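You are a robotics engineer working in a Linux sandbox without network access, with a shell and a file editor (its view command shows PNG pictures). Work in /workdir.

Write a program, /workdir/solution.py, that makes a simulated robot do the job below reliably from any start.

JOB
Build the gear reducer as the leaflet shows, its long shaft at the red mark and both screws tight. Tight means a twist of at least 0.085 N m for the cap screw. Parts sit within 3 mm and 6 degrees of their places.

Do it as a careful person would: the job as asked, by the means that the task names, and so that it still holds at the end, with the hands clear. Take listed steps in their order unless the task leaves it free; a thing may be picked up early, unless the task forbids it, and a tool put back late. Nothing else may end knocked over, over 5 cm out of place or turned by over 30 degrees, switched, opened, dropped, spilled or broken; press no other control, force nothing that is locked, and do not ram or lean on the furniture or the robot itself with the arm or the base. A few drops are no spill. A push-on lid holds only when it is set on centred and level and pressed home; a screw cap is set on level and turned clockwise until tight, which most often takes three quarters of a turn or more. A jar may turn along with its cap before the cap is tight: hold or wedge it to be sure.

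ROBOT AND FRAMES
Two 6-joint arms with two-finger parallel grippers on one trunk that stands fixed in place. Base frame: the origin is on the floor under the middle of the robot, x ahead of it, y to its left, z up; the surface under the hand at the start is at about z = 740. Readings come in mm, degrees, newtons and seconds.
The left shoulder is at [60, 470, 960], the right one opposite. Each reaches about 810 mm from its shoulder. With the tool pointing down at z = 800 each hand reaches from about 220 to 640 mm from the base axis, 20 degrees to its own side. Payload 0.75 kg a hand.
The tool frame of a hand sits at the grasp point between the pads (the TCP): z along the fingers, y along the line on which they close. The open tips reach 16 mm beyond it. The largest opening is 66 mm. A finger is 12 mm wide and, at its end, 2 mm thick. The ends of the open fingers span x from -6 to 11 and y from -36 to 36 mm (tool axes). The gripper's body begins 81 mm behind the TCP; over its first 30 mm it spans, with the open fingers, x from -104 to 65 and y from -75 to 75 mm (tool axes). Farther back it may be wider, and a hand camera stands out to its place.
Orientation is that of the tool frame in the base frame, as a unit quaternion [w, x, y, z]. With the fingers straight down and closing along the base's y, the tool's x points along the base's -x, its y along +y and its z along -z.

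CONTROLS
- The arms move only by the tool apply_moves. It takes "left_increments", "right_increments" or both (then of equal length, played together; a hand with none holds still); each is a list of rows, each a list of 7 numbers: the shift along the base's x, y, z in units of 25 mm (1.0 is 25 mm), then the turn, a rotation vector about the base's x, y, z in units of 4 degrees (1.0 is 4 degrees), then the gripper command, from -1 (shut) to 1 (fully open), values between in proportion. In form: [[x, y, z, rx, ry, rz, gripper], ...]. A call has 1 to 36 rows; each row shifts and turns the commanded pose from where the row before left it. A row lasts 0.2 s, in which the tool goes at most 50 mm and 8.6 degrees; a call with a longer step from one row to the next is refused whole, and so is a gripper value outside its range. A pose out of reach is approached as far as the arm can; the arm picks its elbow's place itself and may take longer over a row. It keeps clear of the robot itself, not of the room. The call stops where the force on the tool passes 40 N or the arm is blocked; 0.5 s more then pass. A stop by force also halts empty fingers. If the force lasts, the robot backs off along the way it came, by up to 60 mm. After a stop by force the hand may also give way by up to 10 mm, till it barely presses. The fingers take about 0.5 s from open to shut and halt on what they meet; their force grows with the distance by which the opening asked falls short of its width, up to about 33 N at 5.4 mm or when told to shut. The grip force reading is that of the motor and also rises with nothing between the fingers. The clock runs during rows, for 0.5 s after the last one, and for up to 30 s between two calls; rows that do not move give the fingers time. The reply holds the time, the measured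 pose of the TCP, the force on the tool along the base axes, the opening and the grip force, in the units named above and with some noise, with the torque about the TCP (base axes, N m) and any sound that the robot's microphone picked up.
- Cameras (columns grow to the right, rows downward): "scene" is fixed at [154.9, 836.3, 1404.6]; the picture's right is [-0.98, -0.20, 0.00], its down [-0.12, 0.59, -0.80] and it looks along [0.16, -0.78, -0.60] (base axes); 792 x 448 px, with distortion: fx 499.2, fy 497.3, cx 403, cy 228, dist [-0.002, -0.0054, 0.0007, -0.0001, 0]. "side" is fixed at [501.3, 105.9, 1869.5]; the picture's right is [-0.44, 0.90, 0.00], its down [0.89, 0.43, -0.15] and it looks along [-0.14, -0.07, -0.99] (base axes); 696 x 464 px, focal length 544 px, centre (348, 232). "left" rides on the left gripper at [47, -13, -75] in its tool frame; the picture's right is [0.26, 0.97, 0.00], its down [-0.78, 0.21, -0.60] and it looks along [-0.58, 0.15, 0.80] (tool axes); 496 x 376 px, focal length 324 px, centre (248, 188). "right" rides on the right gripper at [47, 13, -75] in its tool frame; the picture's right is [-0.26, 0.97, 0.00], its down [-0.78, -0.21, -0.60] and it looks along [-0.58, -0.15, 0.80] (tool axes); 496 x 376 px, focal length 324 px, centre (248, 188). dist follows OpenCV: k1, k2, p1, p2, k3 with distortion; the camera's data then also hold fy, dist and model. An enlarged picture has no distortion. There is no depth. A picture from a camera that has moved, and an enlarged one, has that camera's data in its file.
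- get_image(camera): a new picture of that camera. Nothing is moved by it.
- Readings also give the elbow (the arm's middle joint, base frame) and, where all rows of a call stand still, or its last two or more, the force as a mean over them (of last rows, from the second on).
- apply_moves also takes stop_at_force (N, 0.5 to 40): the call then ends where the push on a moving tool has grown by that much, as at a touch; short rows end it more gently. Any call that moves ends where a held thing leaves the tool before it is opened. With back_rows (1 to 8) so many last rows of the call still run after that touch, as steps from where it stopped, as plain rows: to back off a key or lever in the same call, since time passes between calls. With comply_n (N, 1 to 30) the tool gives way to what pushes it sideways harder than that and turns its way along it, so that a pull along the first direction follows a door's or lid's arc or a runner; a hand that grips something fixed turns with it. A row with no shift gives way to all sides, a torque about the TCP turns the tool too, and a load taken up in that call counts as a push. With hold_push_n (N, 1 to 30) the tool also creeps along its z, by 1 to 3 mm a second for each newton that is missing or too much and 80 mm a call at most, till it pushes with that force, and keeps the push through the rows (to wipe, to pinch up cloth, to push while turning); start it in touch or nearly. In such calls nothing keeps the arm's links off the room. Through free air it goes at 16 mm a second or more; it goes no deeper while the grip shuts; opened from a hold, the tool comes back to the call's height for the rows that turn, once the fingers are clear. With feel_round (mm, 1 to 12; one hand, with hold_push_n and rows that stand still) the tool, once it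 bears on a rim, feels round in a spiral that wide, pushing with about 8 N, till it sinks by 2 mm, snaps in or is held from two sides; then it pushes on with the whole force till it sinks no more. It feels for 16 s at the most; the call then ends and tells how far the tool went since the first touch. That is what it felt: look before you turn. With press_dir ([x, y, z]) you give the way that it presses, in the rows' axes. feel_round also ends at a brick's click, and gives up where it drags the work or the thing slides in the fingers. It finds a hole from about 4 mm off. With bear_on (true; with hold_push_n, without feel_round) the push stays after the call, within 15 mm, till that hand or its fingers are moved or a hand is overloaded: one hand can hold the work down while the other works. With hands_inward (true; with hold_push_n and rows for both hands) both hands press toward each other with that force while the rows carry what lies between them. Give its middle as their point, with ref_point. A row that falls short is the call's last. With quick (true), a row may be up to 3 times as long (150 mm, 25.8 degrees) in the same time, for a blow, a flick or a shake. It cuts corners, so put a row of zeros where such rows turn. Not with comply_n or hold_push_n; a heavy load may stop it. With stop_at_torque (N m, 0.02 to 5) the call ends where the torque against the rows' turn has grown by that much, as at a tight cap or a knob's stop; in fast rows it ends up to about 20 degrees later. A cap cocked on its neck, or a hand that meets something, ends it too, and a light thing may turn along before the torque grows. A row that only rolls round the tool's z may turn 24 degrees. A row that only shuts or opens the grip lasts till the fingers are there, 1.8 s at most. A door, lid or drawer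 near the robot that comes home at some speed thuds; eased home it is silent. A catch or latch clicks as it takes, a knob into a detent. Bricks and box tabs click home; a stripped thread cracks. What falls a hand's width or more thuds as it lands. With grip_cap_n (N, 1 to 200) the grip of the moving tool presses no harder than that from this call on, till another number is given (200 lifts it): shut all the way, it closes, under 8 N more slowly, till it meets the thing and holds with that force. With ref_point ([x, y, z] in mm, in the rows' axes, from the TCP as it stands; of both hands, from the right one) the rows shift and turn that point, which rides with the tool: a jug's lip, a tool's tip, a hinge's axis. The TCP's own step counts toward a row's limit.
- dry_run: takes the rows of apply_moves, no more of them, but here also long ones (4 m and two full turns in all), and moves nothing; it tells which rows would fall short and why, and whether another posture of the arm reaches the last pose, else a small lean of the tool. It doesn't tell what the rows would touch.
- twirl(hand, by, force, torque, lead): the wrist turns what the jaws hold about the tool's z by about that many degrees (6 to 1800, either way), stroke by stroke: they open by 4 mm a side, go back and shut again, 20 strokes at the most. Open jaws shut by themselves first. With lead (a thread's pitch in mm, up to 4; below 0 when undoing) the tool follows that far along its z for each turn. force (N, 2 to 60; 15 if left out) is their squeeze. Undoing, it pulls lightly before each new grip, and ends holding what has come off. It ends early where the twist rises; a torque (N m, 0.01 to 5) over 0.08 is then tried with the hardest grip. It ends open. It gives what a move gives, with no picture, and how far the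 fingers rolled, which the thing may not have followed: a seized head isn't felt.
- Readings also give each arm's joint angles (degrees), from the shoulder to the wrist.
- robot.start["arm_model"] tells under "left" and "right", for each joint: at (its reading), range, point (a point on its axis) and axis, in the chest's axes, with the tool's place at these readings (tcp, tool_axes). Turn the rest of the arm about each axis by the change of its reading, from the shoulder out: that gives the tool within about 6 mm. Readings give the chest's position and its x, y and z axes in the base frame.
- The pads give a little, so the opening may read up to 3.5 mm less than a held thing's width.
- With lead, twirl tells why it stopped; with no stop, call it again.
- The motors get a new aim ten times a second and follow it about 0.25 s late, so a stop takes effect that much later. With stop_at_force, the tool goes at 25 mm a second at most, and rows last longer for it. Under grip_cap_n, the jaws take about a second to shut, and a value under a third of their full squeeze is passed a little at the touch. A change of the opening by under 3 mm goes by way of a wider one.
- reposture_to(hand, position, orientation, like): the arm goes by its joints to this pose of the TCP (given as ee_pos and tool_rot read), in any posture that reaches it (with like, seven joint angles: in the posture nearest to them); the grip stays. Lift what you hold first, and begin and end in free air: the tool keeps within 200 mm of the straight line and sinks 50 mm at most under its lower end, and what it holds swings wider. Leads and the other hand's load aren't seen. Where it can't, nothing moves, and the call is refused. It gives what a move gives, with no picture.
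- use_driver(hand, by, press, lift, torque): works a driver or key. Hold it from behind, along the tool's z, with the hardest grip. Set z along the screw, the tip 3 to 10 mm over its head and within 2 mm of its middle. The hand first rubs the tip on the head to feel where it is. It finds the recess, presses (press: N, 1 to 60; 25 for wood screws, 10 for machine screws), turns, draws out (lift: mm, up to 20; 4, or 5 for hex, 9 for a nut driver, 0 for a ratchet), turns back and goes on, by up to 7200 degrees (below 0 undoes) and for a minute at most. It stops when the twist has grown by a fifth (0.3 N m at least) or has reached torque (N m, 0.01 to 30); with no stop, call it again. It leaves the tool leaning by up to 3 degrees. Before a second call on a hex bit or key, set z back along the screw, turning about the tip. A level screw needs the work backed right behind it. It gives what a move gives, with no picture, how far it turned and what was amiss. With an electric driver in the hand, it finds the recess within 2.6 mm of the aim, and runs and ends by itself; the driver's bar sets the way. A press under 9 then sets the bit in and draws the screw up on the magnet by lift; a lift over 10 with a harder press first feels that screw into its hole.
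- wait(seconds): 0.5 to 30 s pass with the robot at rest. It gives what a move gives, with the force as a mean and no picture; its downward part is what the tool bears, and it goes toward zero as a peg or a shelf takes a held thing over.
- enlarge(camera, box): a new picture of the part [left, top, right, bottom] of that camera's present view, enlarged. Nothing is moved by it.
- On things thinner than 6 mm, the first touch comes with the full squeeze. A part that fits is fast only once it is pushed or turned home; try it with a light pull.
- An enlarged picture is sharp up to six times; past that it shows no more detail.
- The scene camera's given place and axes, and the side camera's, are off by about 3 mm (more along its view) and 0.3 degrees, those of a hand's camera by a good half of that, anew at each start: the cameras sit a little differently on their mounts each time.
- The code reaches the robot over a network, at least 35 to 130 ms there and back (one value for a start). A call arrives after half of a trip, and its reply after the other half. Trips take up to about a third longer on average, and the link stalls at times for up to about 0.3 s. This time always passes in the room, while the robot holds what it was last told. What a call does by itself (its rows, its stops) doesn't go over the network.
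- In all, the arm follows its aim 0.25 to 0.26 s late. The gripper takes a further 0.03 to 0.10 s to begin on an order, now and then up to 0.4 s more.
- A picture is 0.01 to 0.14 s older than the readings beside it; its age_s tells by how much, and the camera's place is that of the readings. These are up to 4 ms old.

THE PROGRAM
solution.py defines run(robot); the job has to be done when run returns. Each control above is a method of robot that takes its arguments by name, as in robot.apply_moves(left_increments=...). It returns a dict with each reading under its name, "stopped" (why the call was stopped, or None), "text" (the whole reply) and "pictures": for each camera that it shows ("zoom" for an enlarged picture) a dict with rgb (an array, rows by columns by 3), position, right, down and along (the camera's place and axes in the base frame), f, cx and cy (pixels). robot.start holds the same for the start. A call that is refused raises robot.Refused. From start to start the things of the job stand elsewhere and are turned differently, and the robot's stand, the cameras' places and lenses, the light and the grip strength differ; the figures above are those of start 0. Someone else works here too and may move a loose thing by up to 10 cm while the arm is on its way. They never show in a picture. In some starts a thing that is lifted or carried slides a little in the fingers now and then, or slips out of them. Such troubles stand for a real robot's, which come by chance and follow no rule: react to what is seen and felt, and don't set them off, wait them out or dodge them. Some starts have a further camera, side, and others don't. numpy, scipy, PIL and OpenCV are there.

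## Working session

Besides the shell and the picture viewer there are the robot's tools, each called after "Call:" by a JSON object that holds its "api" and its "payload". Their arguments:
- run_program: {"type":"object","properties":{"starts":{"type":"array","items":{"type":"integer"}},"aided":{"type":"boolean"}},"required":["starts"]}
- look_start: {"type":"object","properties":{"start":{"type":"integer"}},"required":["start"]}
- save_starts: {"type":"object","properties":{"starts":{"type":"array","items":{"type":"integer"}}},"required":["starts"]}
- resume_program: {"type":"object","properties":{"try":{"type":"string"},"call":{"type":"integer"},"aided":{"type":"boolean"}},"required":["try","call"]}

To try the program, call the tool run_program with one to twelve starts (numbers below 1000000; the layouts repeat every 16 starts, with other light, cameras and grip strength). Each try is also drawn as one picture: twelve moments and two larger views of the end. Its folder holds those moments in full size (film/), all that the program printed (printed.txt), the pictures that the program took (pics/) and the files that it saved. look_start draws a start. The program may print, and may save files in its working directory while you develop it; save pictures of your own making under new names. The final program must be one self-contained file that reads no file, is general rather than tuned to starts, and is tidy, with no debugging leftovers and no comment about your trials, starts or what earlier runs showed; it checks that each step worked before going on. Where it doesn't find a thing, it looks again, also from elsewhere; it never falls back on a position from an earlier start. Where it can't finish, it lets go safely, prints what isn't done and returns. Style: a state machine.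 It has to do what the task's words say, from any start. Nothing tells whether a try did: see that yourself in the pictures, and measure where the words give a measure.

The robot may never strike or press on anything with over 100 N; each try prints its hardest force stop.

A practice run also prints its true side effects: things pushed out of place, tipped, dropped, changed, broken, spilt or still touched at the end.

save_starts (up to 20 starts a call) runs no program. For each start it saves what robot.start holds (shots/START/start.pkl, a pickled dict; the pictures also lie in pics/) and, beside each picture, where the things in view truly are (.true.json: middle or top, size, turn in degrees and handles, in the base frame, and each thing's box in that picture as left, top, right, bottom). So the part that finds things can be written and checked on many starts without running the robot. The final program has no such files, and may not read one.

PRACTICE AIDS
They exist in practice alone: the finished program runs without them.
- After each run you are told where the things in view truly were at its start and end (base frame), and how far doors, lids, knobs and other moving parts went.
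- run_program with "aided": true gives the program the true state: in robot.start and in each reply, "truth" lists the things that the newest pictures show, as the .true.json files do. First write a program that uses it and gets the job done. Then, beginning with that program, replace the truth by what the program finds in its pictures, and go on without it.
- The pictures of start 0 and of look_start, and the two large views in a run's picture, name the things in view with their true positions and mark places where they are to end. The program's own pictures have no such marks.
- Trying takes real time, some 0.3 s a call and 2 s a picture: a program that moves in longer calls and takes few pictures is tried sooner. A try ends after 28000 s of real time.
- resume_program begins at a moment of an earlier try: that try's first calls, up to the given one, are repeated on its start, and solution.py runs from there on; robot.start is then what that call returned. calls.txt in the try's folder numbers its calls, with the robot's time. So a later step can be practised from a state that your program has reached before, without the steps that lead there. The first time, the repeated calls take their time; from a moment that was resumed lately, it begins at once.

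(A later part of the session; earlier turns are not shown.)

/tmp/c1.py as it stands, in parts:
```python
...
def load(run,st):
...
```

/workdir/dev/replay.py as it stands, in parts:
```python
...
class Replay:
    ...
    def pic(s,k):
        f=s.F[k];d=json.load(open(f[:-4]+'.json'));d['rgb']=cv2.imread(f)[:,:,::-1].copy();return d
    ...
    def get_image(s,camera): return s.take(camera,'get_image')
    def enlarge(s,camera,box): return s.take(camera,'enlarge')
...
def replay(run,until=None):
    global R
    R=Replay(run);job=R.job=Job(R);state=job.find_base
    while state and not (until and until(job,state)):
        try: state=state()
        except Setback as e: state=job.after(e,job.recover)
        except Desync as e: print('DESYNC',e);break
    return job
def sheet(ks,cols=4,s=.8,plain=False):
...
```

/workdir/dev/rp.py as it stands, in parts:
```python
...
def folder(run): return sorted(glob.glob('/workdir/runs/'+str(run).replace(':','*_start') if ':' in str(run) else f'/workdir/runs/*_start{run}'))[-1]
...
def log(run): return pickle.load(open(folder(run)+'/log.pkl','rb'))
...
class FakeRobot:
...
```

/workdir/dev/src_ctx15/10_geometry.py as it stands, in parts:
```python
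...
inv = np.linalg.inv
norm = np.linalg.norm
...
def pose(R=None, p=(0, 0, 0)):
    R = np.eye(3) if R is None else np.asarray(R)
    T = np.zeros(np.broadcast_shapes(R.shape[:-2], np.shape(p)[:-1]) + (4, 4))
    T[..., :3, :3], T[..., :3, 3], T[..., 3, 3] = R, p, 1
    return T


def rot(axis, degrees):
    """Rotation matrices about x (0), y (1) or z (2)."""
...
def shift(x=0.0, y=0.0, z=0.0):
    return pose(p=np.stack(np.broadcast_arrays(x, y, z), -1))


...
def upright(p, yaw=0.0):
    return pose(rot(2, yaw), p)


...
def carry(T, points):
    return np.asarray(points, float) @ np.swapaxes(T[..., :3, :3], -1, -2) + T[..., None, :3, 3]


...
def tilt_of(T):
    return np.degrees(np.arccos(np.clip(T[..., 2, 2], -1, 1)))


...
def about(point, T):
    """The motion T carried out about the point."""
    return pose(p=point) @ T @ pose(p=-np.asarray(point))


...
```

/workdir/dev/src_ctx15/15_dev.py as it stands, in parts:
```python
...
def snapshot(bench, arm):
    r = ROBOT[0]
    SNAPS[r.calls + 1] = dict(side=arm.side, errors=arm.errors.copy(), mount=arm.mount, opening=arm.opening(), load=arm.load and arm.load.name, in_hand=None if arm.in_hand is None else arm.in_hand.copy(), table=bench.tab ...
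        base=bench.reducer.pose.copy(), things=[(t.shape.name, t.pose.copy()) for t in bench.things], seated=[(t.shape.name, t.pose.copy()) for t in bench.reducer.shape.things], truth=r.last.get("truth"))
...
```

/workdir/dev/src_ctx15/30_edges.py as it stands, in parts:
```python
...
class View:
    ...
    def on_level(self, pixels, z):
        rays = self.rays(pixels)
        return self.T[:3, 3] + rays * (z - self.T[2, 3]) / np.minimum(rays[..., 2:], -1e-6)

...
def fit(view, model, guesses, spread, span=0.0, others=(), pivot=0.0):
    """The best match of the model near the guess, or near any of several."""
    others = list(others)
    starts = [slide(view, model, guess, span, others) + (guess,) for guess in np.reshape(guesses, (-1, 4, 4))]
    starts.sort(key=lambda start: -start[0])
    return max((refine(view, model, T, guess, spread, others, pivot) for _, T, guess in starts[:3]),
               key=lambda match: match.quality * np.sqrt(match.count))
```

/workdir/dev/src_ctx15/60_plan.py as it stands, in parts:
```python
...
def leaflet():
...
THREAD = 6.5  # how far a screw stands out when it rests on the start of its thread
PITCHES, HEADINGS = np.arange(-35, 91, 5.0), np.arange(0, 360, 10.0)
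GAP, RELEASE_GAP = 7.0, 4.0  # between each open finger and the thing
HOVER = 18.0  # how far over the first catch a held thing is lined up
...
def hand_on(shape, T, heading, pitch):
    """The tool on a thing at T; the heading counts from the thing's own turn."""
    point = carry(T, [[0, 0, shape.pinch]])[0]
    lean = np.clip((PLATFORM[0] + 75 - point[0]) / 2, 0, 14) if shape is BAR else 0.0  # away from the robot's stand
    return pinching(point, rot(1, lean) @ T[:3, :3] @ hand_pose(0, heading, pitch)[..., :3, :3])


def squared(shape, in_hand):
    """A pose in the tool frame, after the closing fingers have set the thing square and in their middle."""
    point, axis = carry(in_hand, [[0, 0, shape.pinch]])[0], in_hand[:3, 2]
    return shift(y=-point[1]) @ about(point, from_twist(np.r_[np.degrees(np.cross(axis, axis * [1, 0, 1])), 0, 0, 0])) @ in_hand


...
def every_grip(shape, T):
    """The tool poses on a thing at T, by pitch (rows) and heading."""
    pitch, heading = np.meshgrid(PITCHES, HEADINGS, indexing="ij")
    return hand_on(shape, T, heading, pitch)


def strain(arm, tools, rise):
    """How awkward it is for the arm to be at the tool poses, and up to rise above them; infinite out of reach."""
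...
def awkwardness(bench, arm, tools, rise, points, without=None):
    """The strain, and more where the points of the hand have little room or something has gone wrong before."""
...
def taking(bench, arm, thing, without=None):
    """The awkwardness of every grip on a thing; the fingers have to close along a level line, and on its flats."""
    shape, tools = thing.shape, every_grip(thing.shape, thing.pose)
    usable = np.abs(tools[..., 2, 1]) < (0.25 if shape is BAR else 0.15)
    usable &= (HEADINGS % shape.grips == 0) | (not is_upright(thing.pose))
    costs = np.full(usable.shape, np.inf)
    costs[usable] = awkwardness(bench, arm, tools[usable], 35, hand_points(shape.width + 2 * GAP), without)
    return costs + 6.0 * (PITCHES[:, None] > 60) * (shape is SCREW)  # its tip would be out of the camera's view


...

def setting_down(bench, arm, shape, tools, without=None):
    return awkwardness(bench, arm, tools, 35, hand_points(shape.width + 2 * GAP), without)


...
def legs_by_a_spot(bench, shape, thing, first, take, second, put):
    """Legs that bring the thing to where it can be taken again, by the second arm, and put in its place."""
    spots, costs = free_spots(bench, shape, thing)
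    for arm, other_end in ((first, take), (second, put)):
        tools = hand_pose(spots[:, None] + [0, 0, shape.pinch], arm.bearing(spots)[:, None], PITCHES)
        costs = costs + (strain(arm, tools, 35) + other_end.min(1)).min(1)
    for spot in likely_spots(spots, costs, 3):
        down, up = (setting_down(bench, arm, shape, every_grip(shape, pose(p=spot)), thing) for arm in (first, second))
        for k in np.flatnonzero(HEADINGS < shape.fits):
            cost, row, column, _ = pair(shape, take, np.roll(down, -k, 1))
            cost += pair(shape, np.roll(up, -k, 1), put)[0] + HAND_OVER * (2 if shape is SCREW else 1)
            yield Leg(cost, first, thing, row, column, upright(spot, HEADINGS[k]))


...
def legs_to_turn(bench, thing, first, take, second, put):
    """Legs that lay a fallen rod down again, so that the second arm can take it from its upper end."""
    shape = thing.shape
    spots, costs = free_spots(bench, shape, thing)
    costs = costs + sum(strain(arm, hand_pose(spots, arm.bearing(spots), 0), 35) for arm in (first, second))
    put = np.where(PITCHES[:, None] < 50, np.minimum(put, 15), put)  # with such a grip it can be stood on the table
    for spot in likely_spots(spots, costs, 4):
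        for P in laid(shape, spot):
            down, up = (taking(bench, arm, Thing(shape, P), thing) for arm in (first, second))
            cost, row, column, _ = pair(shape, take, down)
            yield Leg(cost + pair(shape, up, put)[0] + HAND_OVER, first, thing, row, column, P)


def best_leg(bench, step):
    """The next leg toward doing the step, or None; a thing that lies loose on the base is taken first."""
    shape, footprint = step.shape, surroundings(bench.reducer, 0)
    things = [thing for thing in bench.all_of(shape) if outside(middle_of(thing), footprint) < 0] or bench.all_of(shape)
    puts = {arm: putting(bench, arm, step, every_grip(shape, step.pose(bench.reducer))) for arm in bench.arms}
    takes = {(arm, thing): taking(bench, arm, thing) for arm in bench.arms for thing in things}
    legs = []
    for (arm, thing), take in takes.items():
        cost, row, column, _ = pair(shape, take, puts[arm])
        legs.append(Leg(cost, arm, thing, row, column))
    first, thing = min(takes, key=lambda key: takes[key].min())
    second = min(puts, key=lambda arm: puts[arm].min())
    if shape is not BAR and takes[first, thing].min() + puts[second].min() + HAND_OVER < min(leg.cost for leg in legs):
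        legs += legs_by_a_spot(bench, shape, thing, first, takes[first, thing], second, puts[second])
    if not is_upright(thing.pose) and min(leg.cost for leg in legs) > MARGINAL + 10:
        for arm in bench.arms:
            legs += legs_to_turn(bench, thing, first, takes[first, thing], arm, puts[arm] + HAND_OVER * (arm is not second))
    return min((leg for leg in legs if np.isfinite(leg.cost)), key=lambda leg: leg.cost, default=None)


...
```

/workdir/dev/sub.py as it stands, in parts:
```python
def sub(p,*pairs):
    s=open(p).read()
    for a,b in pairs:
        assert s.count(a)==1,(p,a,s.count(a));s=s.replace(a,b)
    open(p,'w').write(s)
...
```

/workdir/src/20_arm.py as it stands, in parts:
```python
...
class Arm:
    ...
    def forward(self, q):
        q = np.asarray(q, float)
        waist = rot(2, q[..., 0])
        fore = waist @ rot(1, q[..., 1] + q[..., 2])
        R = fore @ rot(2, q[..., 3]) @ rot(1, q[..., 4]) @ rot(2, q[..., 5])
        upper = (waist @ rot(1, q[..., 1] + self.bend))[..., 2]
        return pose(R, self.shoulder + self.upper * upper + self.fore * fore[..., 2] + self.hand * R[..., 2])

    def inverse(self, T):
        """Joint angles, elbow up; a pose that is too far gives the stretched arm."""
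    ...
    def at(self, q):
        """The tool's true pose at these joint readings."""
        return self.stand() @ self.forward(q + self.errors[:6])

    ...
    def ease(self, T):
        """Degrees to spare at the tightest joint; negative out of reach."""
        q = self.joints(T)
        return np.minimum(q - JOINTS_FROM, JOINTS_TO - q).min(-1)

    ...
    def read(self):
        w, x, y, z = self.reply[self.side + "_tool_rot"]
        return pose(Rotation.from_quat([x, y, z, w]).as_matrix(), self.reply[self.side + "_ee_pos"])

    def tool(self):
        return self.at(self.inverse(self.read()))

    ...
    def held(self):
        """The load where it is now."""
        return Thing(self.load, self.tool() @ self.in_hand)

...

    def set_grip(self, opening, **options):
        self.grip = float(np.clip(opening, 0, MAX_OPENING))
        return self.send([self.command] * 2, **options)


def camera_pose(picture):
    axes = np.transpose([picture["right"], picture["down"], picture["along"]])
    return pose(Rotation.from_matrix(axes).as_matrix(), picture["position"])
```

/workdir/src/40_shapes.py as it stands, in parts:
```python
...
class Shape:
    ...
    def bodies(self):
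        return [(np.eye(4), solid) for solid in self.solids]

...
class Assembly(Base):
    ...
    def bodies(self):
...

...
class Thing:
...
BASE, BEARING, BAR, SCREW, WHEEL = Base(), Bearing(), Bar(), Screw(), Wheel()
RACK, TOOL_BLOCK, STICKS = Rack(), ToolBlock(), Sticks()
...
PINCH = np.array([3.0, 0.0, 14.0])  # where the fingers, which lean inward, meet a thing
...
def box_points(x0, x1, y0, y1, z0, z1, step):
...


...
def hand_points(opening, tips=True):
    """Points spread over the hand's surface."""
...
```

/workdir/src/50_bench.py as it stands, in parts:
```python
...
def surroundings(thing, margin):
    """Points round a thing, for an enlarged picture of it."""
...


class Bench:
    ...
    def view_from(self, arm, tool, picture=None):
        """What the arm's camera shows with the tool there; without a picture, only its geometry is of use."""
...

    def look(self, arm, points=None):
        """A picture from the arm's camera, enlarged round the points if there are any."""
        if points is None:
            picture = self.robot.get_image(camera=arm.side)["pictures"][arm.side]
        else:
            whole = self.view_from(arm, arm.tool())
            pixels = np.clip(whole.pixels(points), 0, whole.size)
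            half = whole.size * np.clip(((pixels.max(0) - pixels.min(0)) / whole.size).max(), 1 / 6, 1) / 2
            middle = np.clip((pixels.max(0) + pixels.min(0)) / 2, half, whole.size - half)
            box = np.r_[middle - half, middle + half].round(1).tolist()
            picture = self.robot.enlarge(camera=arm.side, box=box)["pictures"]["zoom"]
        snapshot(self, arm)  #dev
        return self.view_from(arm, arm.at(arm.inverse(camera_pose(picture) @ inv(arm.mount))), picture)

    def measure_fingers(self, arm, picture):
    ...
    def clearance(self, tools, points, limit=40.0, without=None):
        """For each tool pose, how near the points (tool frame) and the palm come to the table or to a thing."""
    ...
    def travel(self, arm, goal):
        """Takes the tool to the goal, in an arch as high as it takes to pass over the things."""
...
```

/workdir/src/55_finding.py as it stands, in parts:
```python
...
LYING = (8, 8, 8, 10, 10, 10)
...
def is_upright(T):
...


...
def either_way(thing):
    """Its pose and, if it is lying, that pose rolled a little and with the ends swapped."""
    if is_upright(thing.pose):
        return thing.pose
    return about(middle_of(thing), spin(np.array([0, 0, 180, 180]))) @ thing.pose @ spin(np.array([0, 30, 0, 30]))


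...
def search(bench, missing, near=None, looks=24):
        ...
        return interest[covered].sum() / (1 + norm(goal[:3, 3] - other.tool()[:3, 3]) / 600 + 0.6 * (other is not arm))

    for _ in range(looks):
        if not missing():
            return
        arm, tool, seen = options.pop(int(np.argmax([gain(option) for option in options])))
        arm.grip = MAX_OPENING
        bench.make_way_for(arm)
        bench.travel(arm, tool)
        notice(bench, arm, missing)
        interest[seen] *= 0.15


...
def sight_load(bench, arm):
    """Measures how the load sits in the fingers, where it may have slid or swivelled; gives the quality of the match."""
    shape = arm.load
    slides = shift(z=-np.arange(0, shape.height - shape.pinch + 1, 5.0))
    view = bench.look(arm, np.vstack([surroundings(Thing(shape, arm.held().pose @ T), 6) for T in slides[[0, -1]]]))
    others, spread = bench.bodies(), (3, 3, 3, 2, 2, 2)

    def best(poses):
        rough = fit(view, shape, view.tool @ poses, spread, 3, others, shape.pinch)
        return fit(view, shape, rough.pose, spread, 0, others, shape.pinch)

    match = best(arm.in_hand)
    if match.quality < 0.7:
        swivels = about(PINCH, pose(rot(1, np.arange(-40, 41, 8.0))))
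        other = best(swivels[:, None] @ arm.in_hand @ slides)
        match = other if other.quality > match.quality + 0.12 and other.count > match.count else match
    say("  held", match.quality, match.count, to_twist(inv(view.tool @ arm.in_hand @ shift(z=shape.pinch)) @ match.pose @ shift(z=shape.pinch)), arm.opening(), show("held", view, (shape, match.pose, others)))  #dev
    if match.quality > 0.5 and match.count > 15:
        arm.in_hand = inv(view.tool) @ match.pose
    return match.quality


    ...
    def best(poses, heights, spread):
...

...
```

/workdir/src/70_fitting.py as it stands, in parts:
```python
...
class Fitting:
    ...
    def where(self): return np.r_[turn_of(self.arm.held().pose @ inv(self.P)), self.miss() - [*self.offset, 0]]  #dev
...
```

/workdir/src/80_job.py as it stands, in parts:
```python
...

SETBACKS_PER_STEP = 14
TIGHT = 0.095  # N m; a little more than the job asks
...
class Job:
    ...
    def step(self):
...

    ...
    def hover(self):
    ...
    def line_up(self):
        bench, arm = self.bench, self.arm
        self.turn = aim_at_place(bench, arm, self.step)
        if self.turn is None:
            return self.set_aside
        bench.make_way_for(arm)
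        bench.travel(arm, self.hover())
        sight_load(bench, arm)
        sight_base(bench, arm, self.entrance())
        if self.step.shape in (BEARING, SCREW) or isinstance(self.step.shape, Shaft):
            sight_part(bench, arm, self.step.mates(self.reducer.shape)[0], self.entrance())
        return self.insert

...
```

View /tmp/a.png

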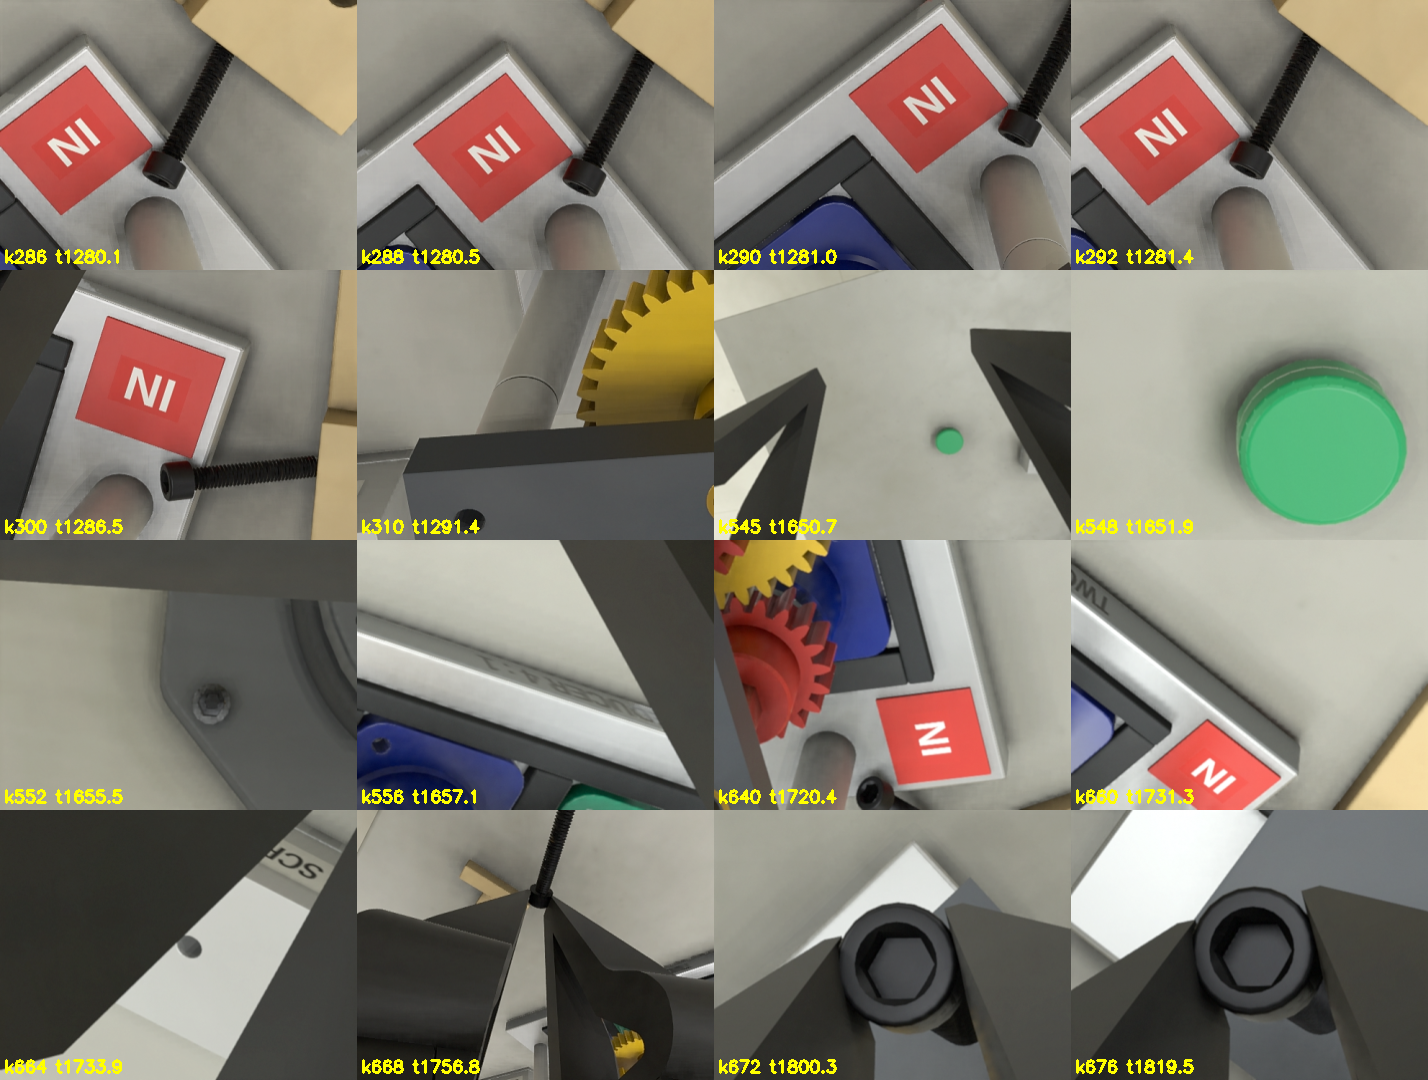

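```bash
cd /workdir; cat > /tmp/r.py <<'E'
exec(open('/workdir/dev/replay.py').read())
R=Replay('028:259');SHOWN=[]
sheet(list(range(262,280))+list(range(669,687)),6,.52,True)
E
OMP_NUM_THREADS=1 python3 /tmp/r.py | cut -c1-220
```

```text
(no output)
```

View /tmp/a.png

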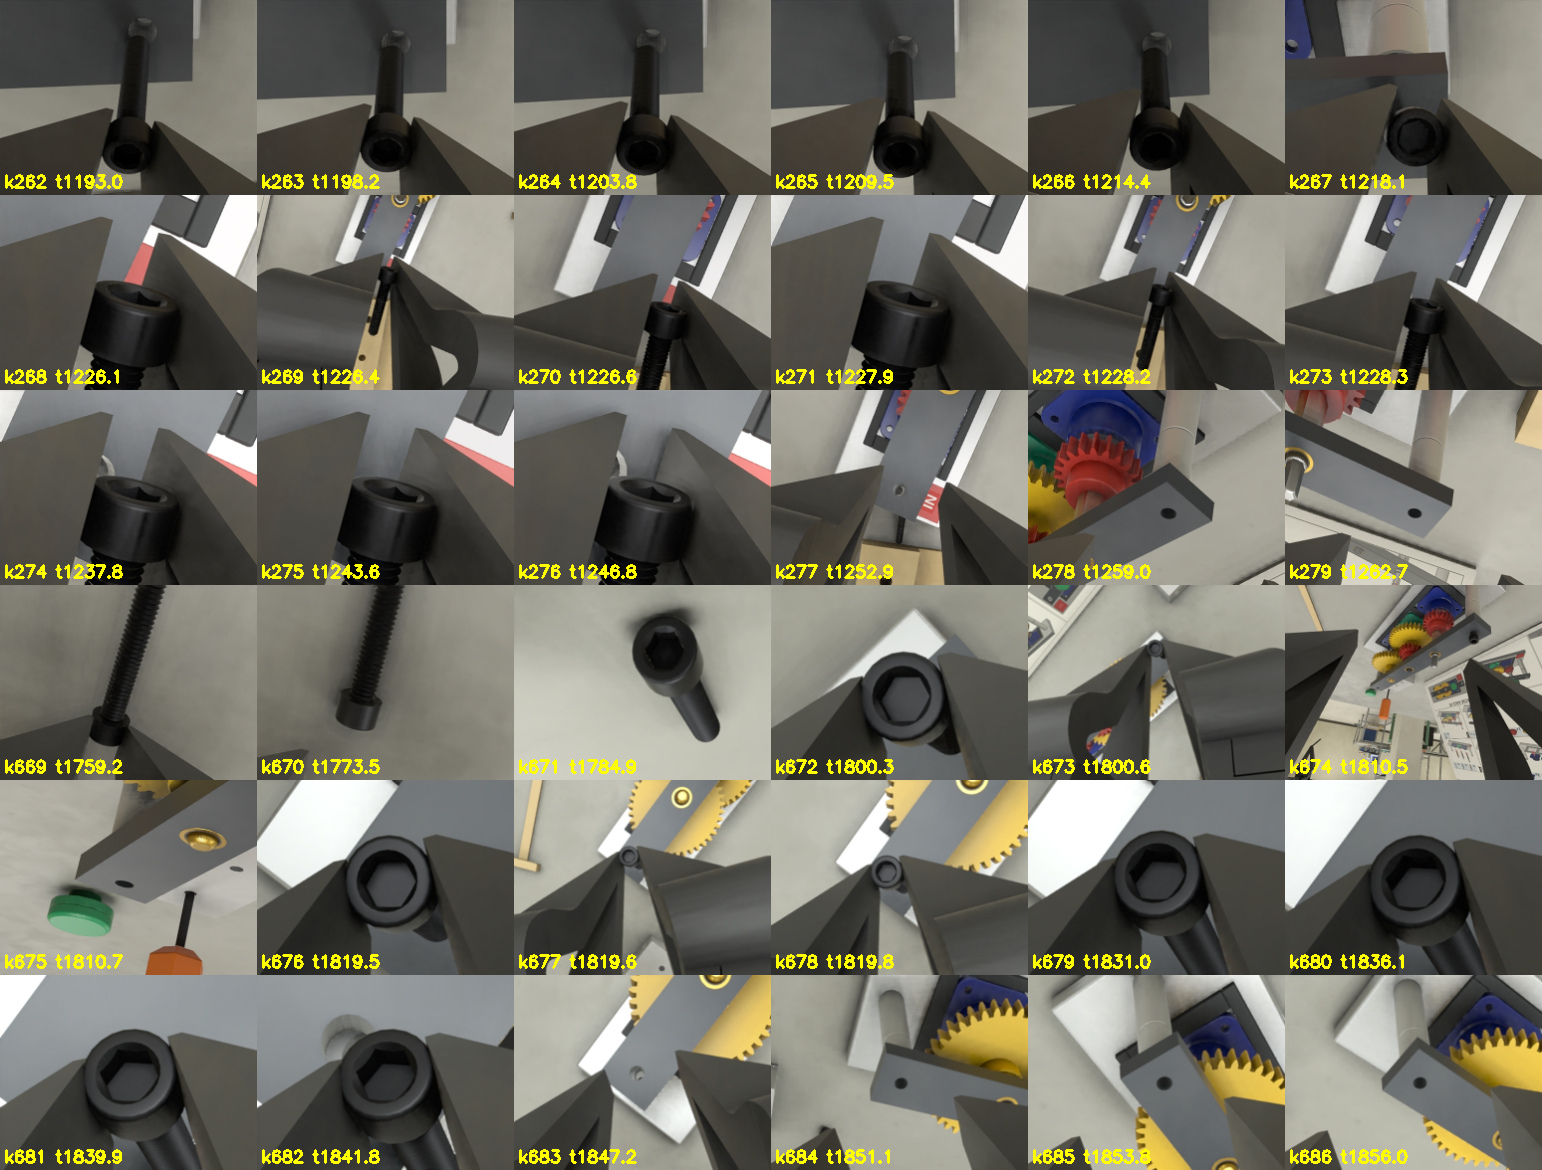

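```bash
cd /workdir; cat > dev/scr.py <<'E'
exec(open('/workdir/dev/replay.py').read())
SH={s.name:s for s in list(globals().values()) if isinstance(s,Shape)}
def bench_of(n,base,yaw,block=None):
    global R
    R=Replay(f'028:{n}');S=pickle.load(open(f'/tmp/st{n}.pkl','rb'));b=Bench(R);b.table=S['table'];b.area=S['area'];b.reducer.pose=S['base']
    for a,e in zip(b.arms,S['errors']): a.errors=e
    b.things=[b.reducer]+[Thing(SH[k],T) for k,T in S['things'] if k in('tool block','sticks','rack','hand wheel')]
    if block is not None: b.things.append(Thing(TOOL_BLOCK,block))
    if not len(b.area): b.area=np.array([T[:2,3] for k,T in S['things']]+[[570,-360],[335,-139],[392,-426]])
    b.reducer.shape.things=[Thing(s.shape,s.place.copy()) for s in leaflet()[:14]]
    return b
def view_of(b,k,side=None,opening=66):
    p=R.pic(k);arm=max(b.arms,key=lambda a:a.ease(camera_pose(p)@inv(a.mount))) if side is None else b.arms[side=='right']
    arm.opening=lambda:opening;tool=arm.at(arm.inverse(camera_pose(p)@inv(arm.mount)));arm.tool=lambda:tool;return arm,b.view_from(arm,tool,p)
E
cat > /tmp/r.py <<'E'
exec(open('/workdir/dev/scr.py').read())
for n,ks in ((259,range(690,737)),(264,range(225,290))):
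    b=bench_of(n,0,0);found=[]
    for k in ks:
        if R.C[k][3]!='enlarge' or len(found)>2: continue
        for side in('right','left'):
            arm,v=view_of(b,k,side)
            if arm.ease(v.tool)<-3: continue
            c=v.on_level(v.size/2,b.table+4);G=upright([*c[:2],b.table],np.arange(0,360,6.))@shift(x=-21)@SCREW.lies
            m=fit(v,SCREW,G,LYING,3,pivot=24);m=fit(v,SCREW,m.pose,LYING,pivot=24)
            if m.quality>.7 and m.count>25: found.append(m.pose);print(n,k,side,round(m.quality,2),m.count,m.pose[:3,3],m.pose[:3,2])
    pickle.dump(found,open(f'/tmp/scr{n}.pkl','wb'))
b=bench_of(259,0,0)
for k in (262,266,267,268,269,270,273,672,676,678,679,680,682):
    arm,v=view_of(b,k,'left' if k<300 else 'right',9.0);t0=time.time()
    H=squared(SCREW,inv(hand_on(SCREW,np.eye(4),0,0)));sw=about(PINCH,pose(rot(1,np.arange(-180,180,8.))))
    m=fit(v,SCREW,v.tool@sw@H,(3,3,3,2,2,2),3,b.bodies(),39);m=fit(v,SCREW,m.pose,(3,3,3,2,2,2),0,b.bodies(),39);a=(inv(v.tool)@m.pose)[:3,2]
    print(k,round(m.quality,2),m.count,'pitch',round(np.degrees(np.arctan2(a[0],-a[2]))),'side',round(np.degrees(np.arcsin(a[1]))),'tilt',round(float(tilt_of(m.pose))),round(time.time()-t0,2))
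E
OMP_NUM_THREADS=1 python3 /tmp/r.py | cut -c1-220
```

```text
259 691 right 0.75 54 [ 639.92 -188.25  742.41] [-0.88  0.46  0.07]
259 694 right 0.76 55 [ 640.   -188.27  742.29] [-0.88  0.46  0.07]
259 695 right 0.76 55 [ 640.27 -188.35  742.05] [-0.88  0.46  0.06]
264 229 left 0.9 65 [332.79 334.4  743.07] [ 0.87 -0.48  0.09]
262 0.67 37 pitch -18 side 0 tilt 5 0.24
266 0.7 32 pitch -6 side 2 tilt 2 0.25
267 0.97 29 pitch 24 side -5 tilt 30 0.24
268 0.59 22 pitch -44 side -5 tilt 71 0.26
269 0.55 17 pitch 133 side 5 tilt 106 0.24
270 0.67 12 pitch 138 side 5 tilt 111 0.25
273 0.57 13 pitch 135 side 4 tilt 108 0.24
672 1.0 32 pitch 29 side 5 tilt 7 0.26
676 0.87 27 pitch 29 side 5 tilt 2 0.24
678 0.97 29 pitch 30 side 5 tilt 1 0.25
679 0.91 32 pitch 49 side -1 tilt 20 0.25
680 0.91 32 pitch 49 side -1 tilt 21 0.26
682 0.82 28 pitch 54 side -1 tilt 25 0.25
```

```bash
cd /workdir; cat > /tmp/r.py <<'E'
exec(open('/workdir/dev/scr.py').read())
def why(b,P):
    t=Thing(SCREW,P);b.things.append(t);tools=every_grip(SCREW,P);ok=np.abs(tools[...,2,1])<.15
    for arm in b.arms:
        s=strain(arm,tools[ok],35);room=b.clearance(tools[ok],hand_points(SCREW.width+2*GAP),9);r2=b.clearance(tools[ok],hand_points(SCREW.width+6),9);pit=np.broadcast_to(PITCHES[:,None],ok.shape)[ok];e=arm.ease(tools[ok])
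        print(arm.side,[(int(p),round(float(x)),round(float(r),1),round(float(q),1)) for p,x,r,q in zip(pit,e,room,r2) if x>-8 and q>-14][::2][:22],'min',taking(b,arm,t).min())
    st=leaflet()[15];t0=time.time();leg=best_leg(b,st);print('leg',leg and (leg.arm.side,leg.cost,leg.pitch,leg.spot is not None and (leg.spot[:3,3],tilt_of(leg.spot))),time.time()-t0);b.things.remove(t)
if __name__=='__main__':
  b=bench_of(259,0,0);why(b,pickle.load(open('/tmp/scr259.pkl','rb'))[0])
  b=bench_of(264,0,0);print([(t.shape.name,t.pose[:2,3]) for t in b.things])
  R.strict=False;sheet([k for k in range(232,330) if R.C[k][3]=='enlarge'][::4][:18],6,.5,True)
  n=0
  for k in range(232,330):
    if R.C[k][3]!='enlarge' or n>2: continue
    for side in('right','left'):
        arm,v=view_of(b,k,side);c=v.on_level(v.size/2,b.table+4)
        if norm(c[:2]-[390,0])>90: continue
        G=upright([*c[:2],b.table],np.arange(0,360,6.))@shift(x=-21)@SCREW.lies
        m=fit(v,SCREW,G,LYING,3,pivot=24);m=fit(v,SCREW,m.pose,LYING,pivot=24)
        if m.quality>.7 and m.count>25:
            n+=1;print(k,side,round(m.quality,2),m.count,m.pose[:3,3],m.pose[:3,2]);P=m.pose
  pickle.dump([P],open('/tmp/scr264.pkl','wb'));why(b,P)
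E
OMP_NUM_THREADS=1 python3 /tmp/r.py | cut -c1-620; cat > /tmp/h.py <<'E'
import glob,re,collections,numpy as np
Q=collections.defaultdict(list)
for d in sorted(glob.glob('/workdir/runs/02[4567]*_start*')):
    st=None
    for l in open(d+'/log.txt'):
        m=re.match(r'-- (\w+) \w (.*) t ',l)
        if m: st=m.groups()
        if l.strip().startswith('held') and st[0]=='line_up': Q[st[1]].append((float(l.split()[1]),int(l.split()[2]),d[-3:]))
for k,v in Q.items(): print(k,len(v),sorted(v)[:9])
E
python3 /tmp/h.py
```

```text
left [] min inf
right [(55, 4, -12.6, -12.6)] min inf
leg None 0.970043420791626
[('base', array([492.09,  36.66])), ('sticks', array([321.49,  63.31])), ('hand wheel', array([ 575.48, -369.94])), ('rack', array([550.96, 386.56]))]
309 right 0.83 45 [336.01  38.82 734.38] [0.99 0.15 0.08]
309 left 0.85 46 [322.54  29.74 728.99] [0.99 0.14 0.03]
left [(55, -5, -12.1, -12.1), (65, 4, -12.1, -12.1), (75, 10, -11.8, -11.8), (85, 14, -11.2, -11.2)] min inf
right [(85, -4, -11.2, -11.2)] min inf
leg None 0.7815537452697754
blue housing 96 [(0.6, 54, '229'), (0.64, 58, '196'), (0.66, 66, '233'), (0.67, 60, '181'), (0.67, 60, '197'), (0.68, 69, '224'), (0.69, 67, '228'), (0.7, 69, '192'), (0.71, 66, '244')]
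green housing 47 [(0.36, 35, '181'), (0.64, 65, '186'), (0.78, 75, '192'), (0.8, 82, '240'), (0.82, 75, '181'), (0.84, 86, '176'), (0.85, 81, '253'), (0.85, 82, '203'), (0.86, 78, '187')]
bearing 137 [(0.12, 13, '244'), (0.53, 54, '244'), (0.59, 60, '240'), (0.62, 63, '176'), (0.62, 63, '217'), (0.62, 63, '242'), (0.62, 64, '203'), (0.63, 64, '192'), (0.63, 64, '208')]
long shaft 44 [(0.58, 47, '233'), (0.59, 57, '196'), (0.64, 70, '228'), (0.65, 74, '248'), (0.65, 75, '251'), (0.66, 60, '242'), (0.66, 73, '189'), (0.66, 78, '239'), (0.67, 71, '210')]
short shaft 40 [(0.48, 39, '228'), (0.51, 37, '241'), (0.52, 37, '242'), (0.52, 44, '199'), (0.53, 48, '178'), (0.54, 45, '229'), (0.54, 45, '240'), (0.56, 45, '188'), (0.57, 49, '252')]
stepped shaft 39 [(0.54, 43, '187'), (0.55, 48, '241'), (0.56, 51, '246'), (0.56, 55, '178'), (0.57, 55, '225'), (0.58, 56, '248'), (0.58, 62, '229'), (0.59, 50, '238'), (0.59, 55, '203')]
small gear 78 [(0.32, 23, '193'), (0.54, 37, '233'), (0.57, 41, '199'), (0.67, 41, '240'), (0.69, 47, '188'), (0.71, 44, '192'), (0.76, 50, '227'), (0.78, 49, '196'), (0.81, 55, '195')]
large gear 83 [(0.53, 67, '225'), (0.81, 101, '241'), (0.87, 78, '199'), (0.87, 87, '231'), (0.88, 79, '248'), (0.89, 77, '187'), (0.9, 77, '199'), (0.9, 79, '187'), (0.9, 81, '182')]
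bridge bar 49 [(0.68, 81, '241'), (0.71, 95, '197'), (0.75, 101, '197'), (0.77, 101, '241'), (0.78, 74, '187'), (0.79, 57, '182'), (0.81, 109, '197'), (0.82, 79, '176'), (0.83, 79, '186')]
screw 93 [(0.54, 27, '240'), (0.58, 26, '246'), (0.62, 25, '184'), (0.62, 29, '186'), (0.62, 29, '224'), (0.64, 28, '242'), (0.64, 30, '229'), (0.64, 34, '189'), (0.65, 26, '233')]
hand wheel 35 [(0.4, 18, '246'), (0.4, 18, '246'), (0.44, 20, '193'), (0.44, 20, '227'), (0.52, 23, '229'), (0.56, 25, '255'), (0.57, 27, '195'), (0.57, 27, '196'), (0.58, 26, '254')]
```

View /tmp/a.png

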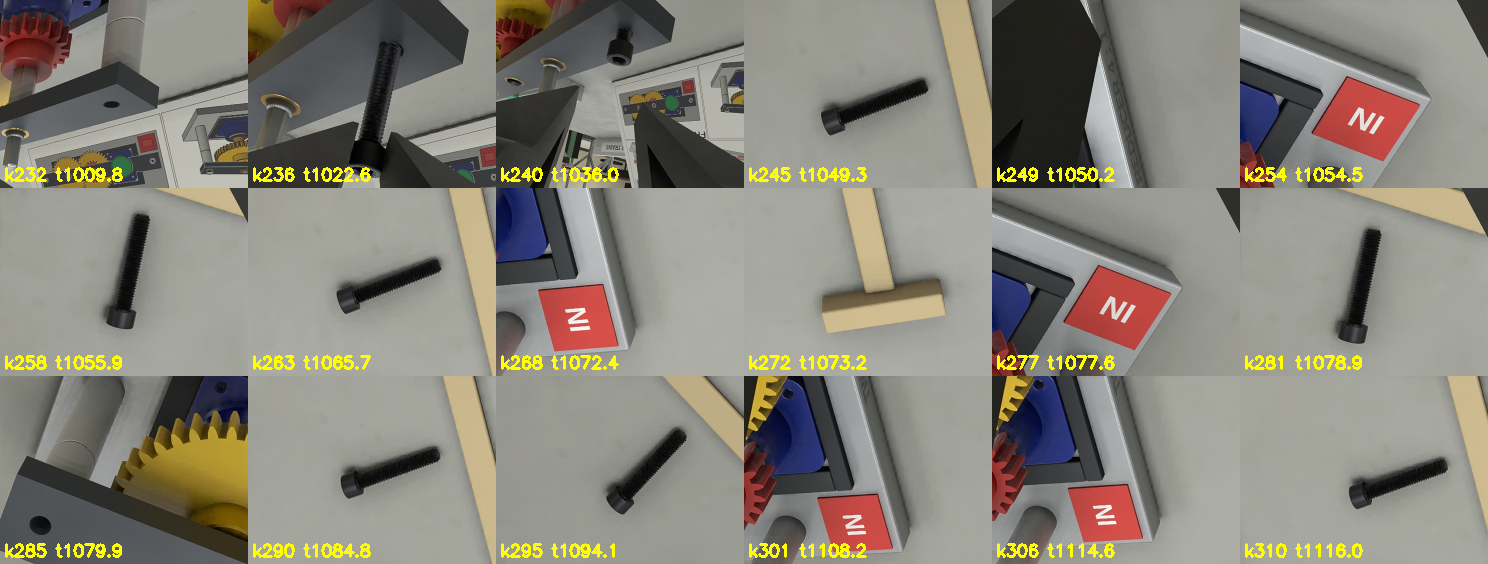

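```bash
cd /workdir; cat > /tmp/q.py <<'E'
exec(open('/workdir/dev/rp.py').read())
for run in (241,244,251,253):
    L=log(run);b=Bench(FakeRobot(run));F=sorted([f for f in glob.glob(f'{folder(run)}/pics/*.json') if '/000_' not in f],key=lambda f:int(f.split('/')[-1].split('_')[0]))
    T={a.side:np.array([a.forward(m[4]) for m in L['moves'] if m[0]==a.side]) for a in b.arms};D={'left':[],'right':[]}
    for f,(n,S) in list(zip(F,L['snaps'].items()))[3:]:
        d=json.load(open(f));C=camera_pose(d);X=T[S['side']];k=norm((X@S['mount'])[:,:3,3]-d['position'],axis=1).argmin();m=(inv(X[k])@C)[:3,3]-S['mount'][:3,3]
        if norm(m)<2.5: D[S['side']].append((m,X[k][:3,:3]))
    for s in D:
        y=np.concatenate([m for m,_ in D[s]]);A=np.vstack([np.c_[np.eye(3),Rm.T] for _,Rm in D[s]]);x=np.linalg.lstsq(A,y,rcond=None)[0];r=(y-A@x).reshape(-1,3);y=y.reshape(-1,3)
        print(run,s,len(y),'const only sd',y.std(0),'| tool',x[:3],'world',x[3:],'sd',r.std(0))
E
OMP_NUM_THREADS=1 python3 /tmp/q.py | cut -c1-250;  cat > /tmp/h.py <<'E'
import glob,re
for d in sorted(glob.glob('/workdir/runs/02[34567]*_start*')):
    L=open(d+'/log.txt').read().split('\n');o=[]
    for i,l in enumerate(L):
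        if re.match(r'-- set_down \w screw',l):
            nxt=next(m for m in L[i+1:] if m.startswith(('--','!!')));o.append('fell' if nxt.startswith('!!') else 'ok')
    if o: print(d[-3:],o,end='; ')
E
python3 /tmp/h.py
```

```text
241 left 320 const only sd [0.43 0.52 0.38] | tool [ 0.7   0.52 -0.34] world [ 0.71 -0.14 -0.52] sd [0.27 0.42 0.36]
241 right 134 const only sd [0.57 0.33 0.6 ] | tool [-0.38 -0.82  0.81] world [-0.21  0.75  0.48] sd [0.48 0.3  0.52]
244 left 173 const only sd [0.36 0.24 0.27] | tool [ 0.02 -0.52 -0.59] world [ 0.01  0.35 -0.66] sd [0.24 0.23 0.26]
244 right 122 const only sd [0.37 0.42 0.31] | tool [-0.4   0.42  0.2 ] world [-0.36 -0.03  0.36] sd [0.33 0.41 0.29]
251 left 54 const only sd [0.26 0.52 0.21] | tool [ 0.28  0.56 -0.49] world [ 0.2  -0.78 -0.63] sd [0.21 0.26 0.18]
251 right 211 const only sd [0.44 0.42 0.34] | tool [ 0.47 -0.63  0.65] world [0.4  0.48 0.62] sd [0.25 0.25 0.3 ]
253 left 159 const only sd [0.42 0.33 0.31] | tool [-0.15 -0.51 -0.83] world [-0.44  0.38 -0.82] sd [0.24 0.21 0.28]
253 right 84 const only sd [0.37 0.34 0.24] | tool [0.2  0.5  0.32] world [-0.17 -0.46  0.4 ] sd [0.22 0.26 0.27]
160 ['ok']; 164 ['ok']; 168 ['fell', 'ok']; 175 ['ok']; 176 ['fell']; 184 ['fell', 'fell']; 186 ['ok']; 189 ['ok']; 192 ['ok']; 193 ['ok']; 195 ['ok']; 196 ['ok', 'ok', 'fell', 'ok']; 197 ['ok']; 206 ['ok']; 207 ['ok']; 210 ['ok']; 224 ['ok']; 226 ['ok']; 227 ['ok']; 228 ['ok', 'ok']; 229 ['ok']; 234 ['ok']; 238 ['fell', 'ok']; 239 ['ok']; 240 ['ok']; 241 ['ok']; 242 ['ok']; 243 ['ok']; 244 ['ok']; 246 ['ok']; 248 ['ok']; 253 ['ok']; 254 ['ok']; 
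```

```bash
cd /workdir; cp -r src dev/src_028; cat > /tmp/e.py <<'E'
exec(open('dev/sub.py').read())
sub('src/20_arm.py',
('''    def set_grip(self''','''    def rest(self):
        self.reply = self.robot.wait(seconds=0.7)

    def set_grip(self'''))
sub('src/50_bench.py',
('''    def look(self, arm, points=None):
        """A picture from the arm's camera, enlarged round the points if there are any."""
        if points is None:
            picture = self.robot.get_image(camera=arm.side)["pictures"][arm.side]
        else:
            whole = self.view_from(arm, arm.tool())
            pixels = np.clip(whole.pixels(points), 0, whole.size)
            half = whole.size * np.clip(((pixels.max(0) - pixels.min(0)) / whole.size).max(), 1 / 6, 1) / 2
            middle = np.clip((pixels.max(0) + pixels.min(0)) / 2, half, whole.size - half)
            box = np.r_[middle - half, middle + half].round(1).tolist()
            picture = self.robot.enlarge(camera=arm.side, box=box)["pictures"]["zoom"]
        snapshot(self, arm)  #dev
        return self.view_from(arm, arm.at(arm.inverse(camera_pose(picture) @ inv(arm.mount))), picture)
''','''    def picture(self, arm, points):
        if points is None:
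            return self.robot.get_image(camera=arm.side)["pictures"][arm.side]
        whole = self.view_from(arm, arm.tool())
        pixels = np.clip(whole.pixels(points), 0, whole.size)
        half = whole.size * np.clip(((pixels.max(0) - pixels.min(0)) / whole.size).max(), 1 / 6, 1) / 2
        middle = np.clip((pixels.max(0) + pixels.min(0)) / 2, half, whole.size - half)
        return self.robot.enlarge(camera=arm.side, box=np.r_[middle - half, middle + half].round(1).tolist())["pictures"]["zoom"]

    def look(self, arm, points=None):
        """A view from the arm's camera, enlarged round the points if there are any; taken anew if the arm still sways."""
        picture = self.picture(arm, points)
        snapshot(self, arm)  #dev
        if norm((arm.read() @ arm.mount)[:3, 3] - picture["position"]) > 2.2:
            arm.rest()
            picture = self.picture(arm, points)
            snapshot(self, arm)  #dev
        return self.view_from(arm, arm.at(arm.inverse(camera_pose(picture) @ inv(arm.mount))), picture)
'''))
sub('src/80_job.py',
('''                bench.travel(arm, tool)
                view = bench.look(arm, surroundings(self.reducer, 10''','''                bench.travel(arm, tool)
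                arm.rest()
                view = bench.look(arm, surroundings(self.reducer, 10'''),
('SETBACKS_PER_STEP = 14','SETBACKS_PER_STEP = 20'),
('''        bench.travel(arm, self.hover())
        sight_load(bench, arm)
''','''        bench.travel(arm, self.hover())
        if sight_load(bench, arm) < 0.5 and arm.load is SCREW and self.setbacks < SETBACKS_PER_STEP / 2:
            return self.set_aside
'''))
sub('src/55_finding.py',
('''    def best(poses):
        rough = fit(view, shape, view.tool @ poses, spread, 3, others, shape.pinch)
        return fit(view, shape, rough.pose, spread, 0, others, shape.pinch)

    match = best(arm.in_hand)
    if match.quality < 0.7:
        swivels = about(PINCH, pose(rot(1, np.arange(-40, 41, 8.0))))
        other = best(swivels[:, None] @ arm.in_hand @ slides)
        match = other if other.quality > match.quality + 0.12 and other.count > match.count else match
''','''    def best(shown, swivel):
        poses = about(PINCH, pose(rot(1, np.arange(-swivel, swivel + 1, 8.0))))[:, None] @ arm.in_hand @ slides
        rough = fit(shown, shape, shown.tool @ (poses if swivel else arm.in_hand), spread, 3, others, shape.pinch)
        return fit(shown, shape, rough.pose, spread, 0, others, shape.pinch)

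    match = best(view, 0)
    if match.quality < 0.7 or shape is SCREW:  # a screw's head alone looks much the same when it has swivelled
        other = best(view, 40)
        match = other if other.quality > match.quality + 0.12 and other.count > match.count else match
    if match.quality < 0.62 and shape is SCREW:  # it may have swung out of the picture
        wide = bench.look(arm, carry(arm.tool(), PINCH + box_points(-40, 40, -8, 8, -10, 40, 80)))
        other = best(wide, 144)
        if other.quality > max(match.quality + 0.12, 0.62) and other.count > max(match.count, 22):
            view, match = wide, other
'''),
('''    if match.quality > 0.5 and match.count > 15:
        arm.in_hand = inv(view.tool) @ match.pose
    return match.quality
''','''    if match.quality > 0.5 and match.count > 15:
        arm.in_hand = inv(view.tool) @ match.pose
    return match.quality * min(match.count / 22, 1)
'''))
sub('src/60_plan.py',
('''PITCHES, HEADINGS = np.arange(-35, 91, 5.0), np.arange(0, 360, 10.0)
''','''PITCHES, HEADINGS = np.arange(-125, 126, 5.0), np.arange(0, 360, 10.0)
UPRIGHT_ONLY = np.where((PITCHES < -35) | (PITCHES > 90), np.inf, 0)[:, None]  # bars the pitches that suit only a lying rod
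'''),
('''    usable &= (HEADINGS % shape.grips == 0) | (not is_upright(thing.pose))
''','''    if is_upright(thing.pose):
        usable &= (HEADINGS % shape.grips == 0) & (UPRIGHT_ONLY == 0)
'''),
('''def setting_down(bench, arm, shape, tools, without=None):
    return awkwardness(bench, arm, tools, 35, hand_points(shape.width + 2 * GAP), without)
''','''def setting_down(bench, arm, shape, spot, without):
    return awkwardness(bench, arm, every_grip(shape, pose(p=spot)), 35, hand_points(shape.width + 2 * GAP), without) + UPRIGHT_ONLY
'''),
('setting_down(bench, arm, shape, every_grip(shape, pose(p=spot)), thing)','setting_down(bench, arm, shape, spot, thing)'),
('''(strain(arm, tools, 35) + other_end.min(1)).min(1)''','''(strain(arm, tools, 35) + (other_end + UPRIGHT_ONLY).min(1)).min(1)'''),
('''    put = np.where(PITCHES[:, None] < 50, np.minimum(put, 15), put)  #''','''    put = np.where(PITCHES[:, None] < 50, np.minimum(put, 15), put) + UPRIGHT_ONLY  #'''),
('''every_grip(shape, step.pose(bench.reducer))) for arm''','''every_grip(shape, step.pose(bench.reducer))) + UPRIGHT_ONLY for arm'''),
)
E
python3 /tmp/e.py; cat > /tmp/r.py <<'E'
exec(open('/workdir/dev/scr.py').read())
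def why(b,P):
    t=Thing(SCREW,P);b.things.append(t);tools=every_grip(SCREW,P);ok=np.abs(tools[...,2,1])<.15
    for arm in b.arms:
        c=taking(b,arm,t);print(arm.side,[(int(p),round(float(x))) for p,x in zip(PITCHES,c.min(1)) if np.isfinite(x)])
    st=leaflet()[15];t0=time.time();leg=best_leg(b,st);print('leg',leg and (leg.arm.side,leg.cost,leg.pitch,leg.spot is not None and (leg.spot[:3,3],tilt_of(leg.spot))),time.time()-t0);b.things.remove(t)
b=bench_of(259,0,0);why(b,pickle.load(open('/tmp/scr259.pkl','rb'))[0])
b=bench_of(264,0,0);why(b,upright([345,42,b.table],8)@SCREW.lies)
b=bench_of(259,0,0);arm=None;VERB[0]=1
for side,ks,p0 in (('left',(262,263,266,267,268,271,274,276),18),('right',(672,676,679,680,681,682),-30)):
  for k in ks:
    arm,v=view_of(b,k,side,9.0);arm.load=SCREW
    if k==ks[0]: arm.in_hand=squared(SCREW,inv(hand_on(SCREW,np.eye(4),0,p0)))
    V=[v,view_of(b,{268:270,271:273}.get(k,k),side,9.0)[1]];arm,v=view_of(b,k,side,9.0);b.look=lambda *a:V.pop(0);q=sight_load(b,arm);print('     ',k,round(q,2),'tilt',round(float(tilt_of(arm.held().pose))),'looks',2-len(V))
E
OMP_NUM_THREADS=1 python3 /tmp/r.py | cut -c1-330
```

```text
left []
right [(-70, 33), (-65, 7), (-60, 34)]
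leg ('right', np.float64(25.541203608135895), np.float64(-65.0), (array([ 375.  , -354.  ,  741.91]), np.float64(86.8))) 1.2814490795135498
left [(-125, 7), (-120, 6), (-115, 6), (-110, 6), (-105, 5), (-100, 5), (-95, 5), (-90, 4), (-85, 5), (-80, 5), (-75, 6), (-70, 33), (95, 9), (100, 9), (105, 10), (110, 10), (115, 10), (120, 11), (125, 11)]
right [(-125, 8), (-120, 8), (-115, 8), (-110, 8), (-105, 8), (-100, 8), (-95, 9), (95, 38), (100, 12), (105, 12), (110, 11), (115, 11), (120, 12), (125, 12)]
leg ('left', np.float64(23.367038583728686), np.float64(-80.0), (array([421. ,  -0. , 742.1]), np.float64(86.8))) 1.063035488128662
  held 0.67 37 [ 0.16  0.2   0.   -1.11 -0.35  3.83] 9.0 [k-1]
      262 0.67 tilt 5 looks 1
  held 0.75 40 [-0.21 -7.6   0.01  0.63  0.17 -0.54] 9.0 [k-1]
      263 0.75 tilt 2 looks 1
  held 0.7 32 [-2.17 -4.76  0.    0.26  0.23  2.68] 9.0 [k-1]
      266 0.7 tilt 2 looks 1
  held 0.97 29 [  3.29 -31.94  -0.26   0.05   0.31  -0.37] 9.0 [k-1]
      267 0.97 tilt 31 looks 1
  held 0.38 11 [ 1.06 -2.7   0.05 -2.21  4.24  0.26] 9.0 [k-1]
      268 0.19 tilt 1 looks 2
  held 0.38 11 [ 1.16 -3.62 -0.02 -2.73  4.17  0.8 ] 9.0 [k-1]
      271 0.19 tilt 1 looks 2
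  held 0.22 5 [ 0.29  1.57  0.    2.29 -2.6  -0.61] 9.0 [k-1]
      274 0.05 tilt 1 looks 2
  held 0.54 13 [-1.91  2.47  0.01 -2.71  2.84 -0.41] 9.0 [k-1]
      276 0.32 tilt 1 looks 2
  held 0.97 30 [-5.17 -0.32  0.   -5.32 -0.83 -1.98] 9.0 [k-1]
      672 0.97 tilt 7 looks 1
  held 0.97 29 [ 0.12 -0.03  0.    0.15  0.01  0.14] 9.0 [k-1]
      676 0.97 tilt 1 looks 1
  held 0.78 25 [-2.06  0.26  0.   -1.34 -0.13 -5.15] 9.0 [k-1]
      679 0.78 tilt 3 looks 1
  held 0.71 22 [-0.61 -0.9   0.   -0.12  0.05 -1.23] 9.0 [k-1]
      680 0.71 tilt 1 looks 1
  held 0.62 20 [-1.04 -0.9   0.   -0.38  0.09 -2.35] 9.0 [k-1]
      681 0.57 tilt 1 looks 1
  held 0.53 18 [-2.29  6.28 -0.15 -1.01 -0.   -2.55] 9.0 [k-1]
      682 0.43 tilt 6 looks 2
```

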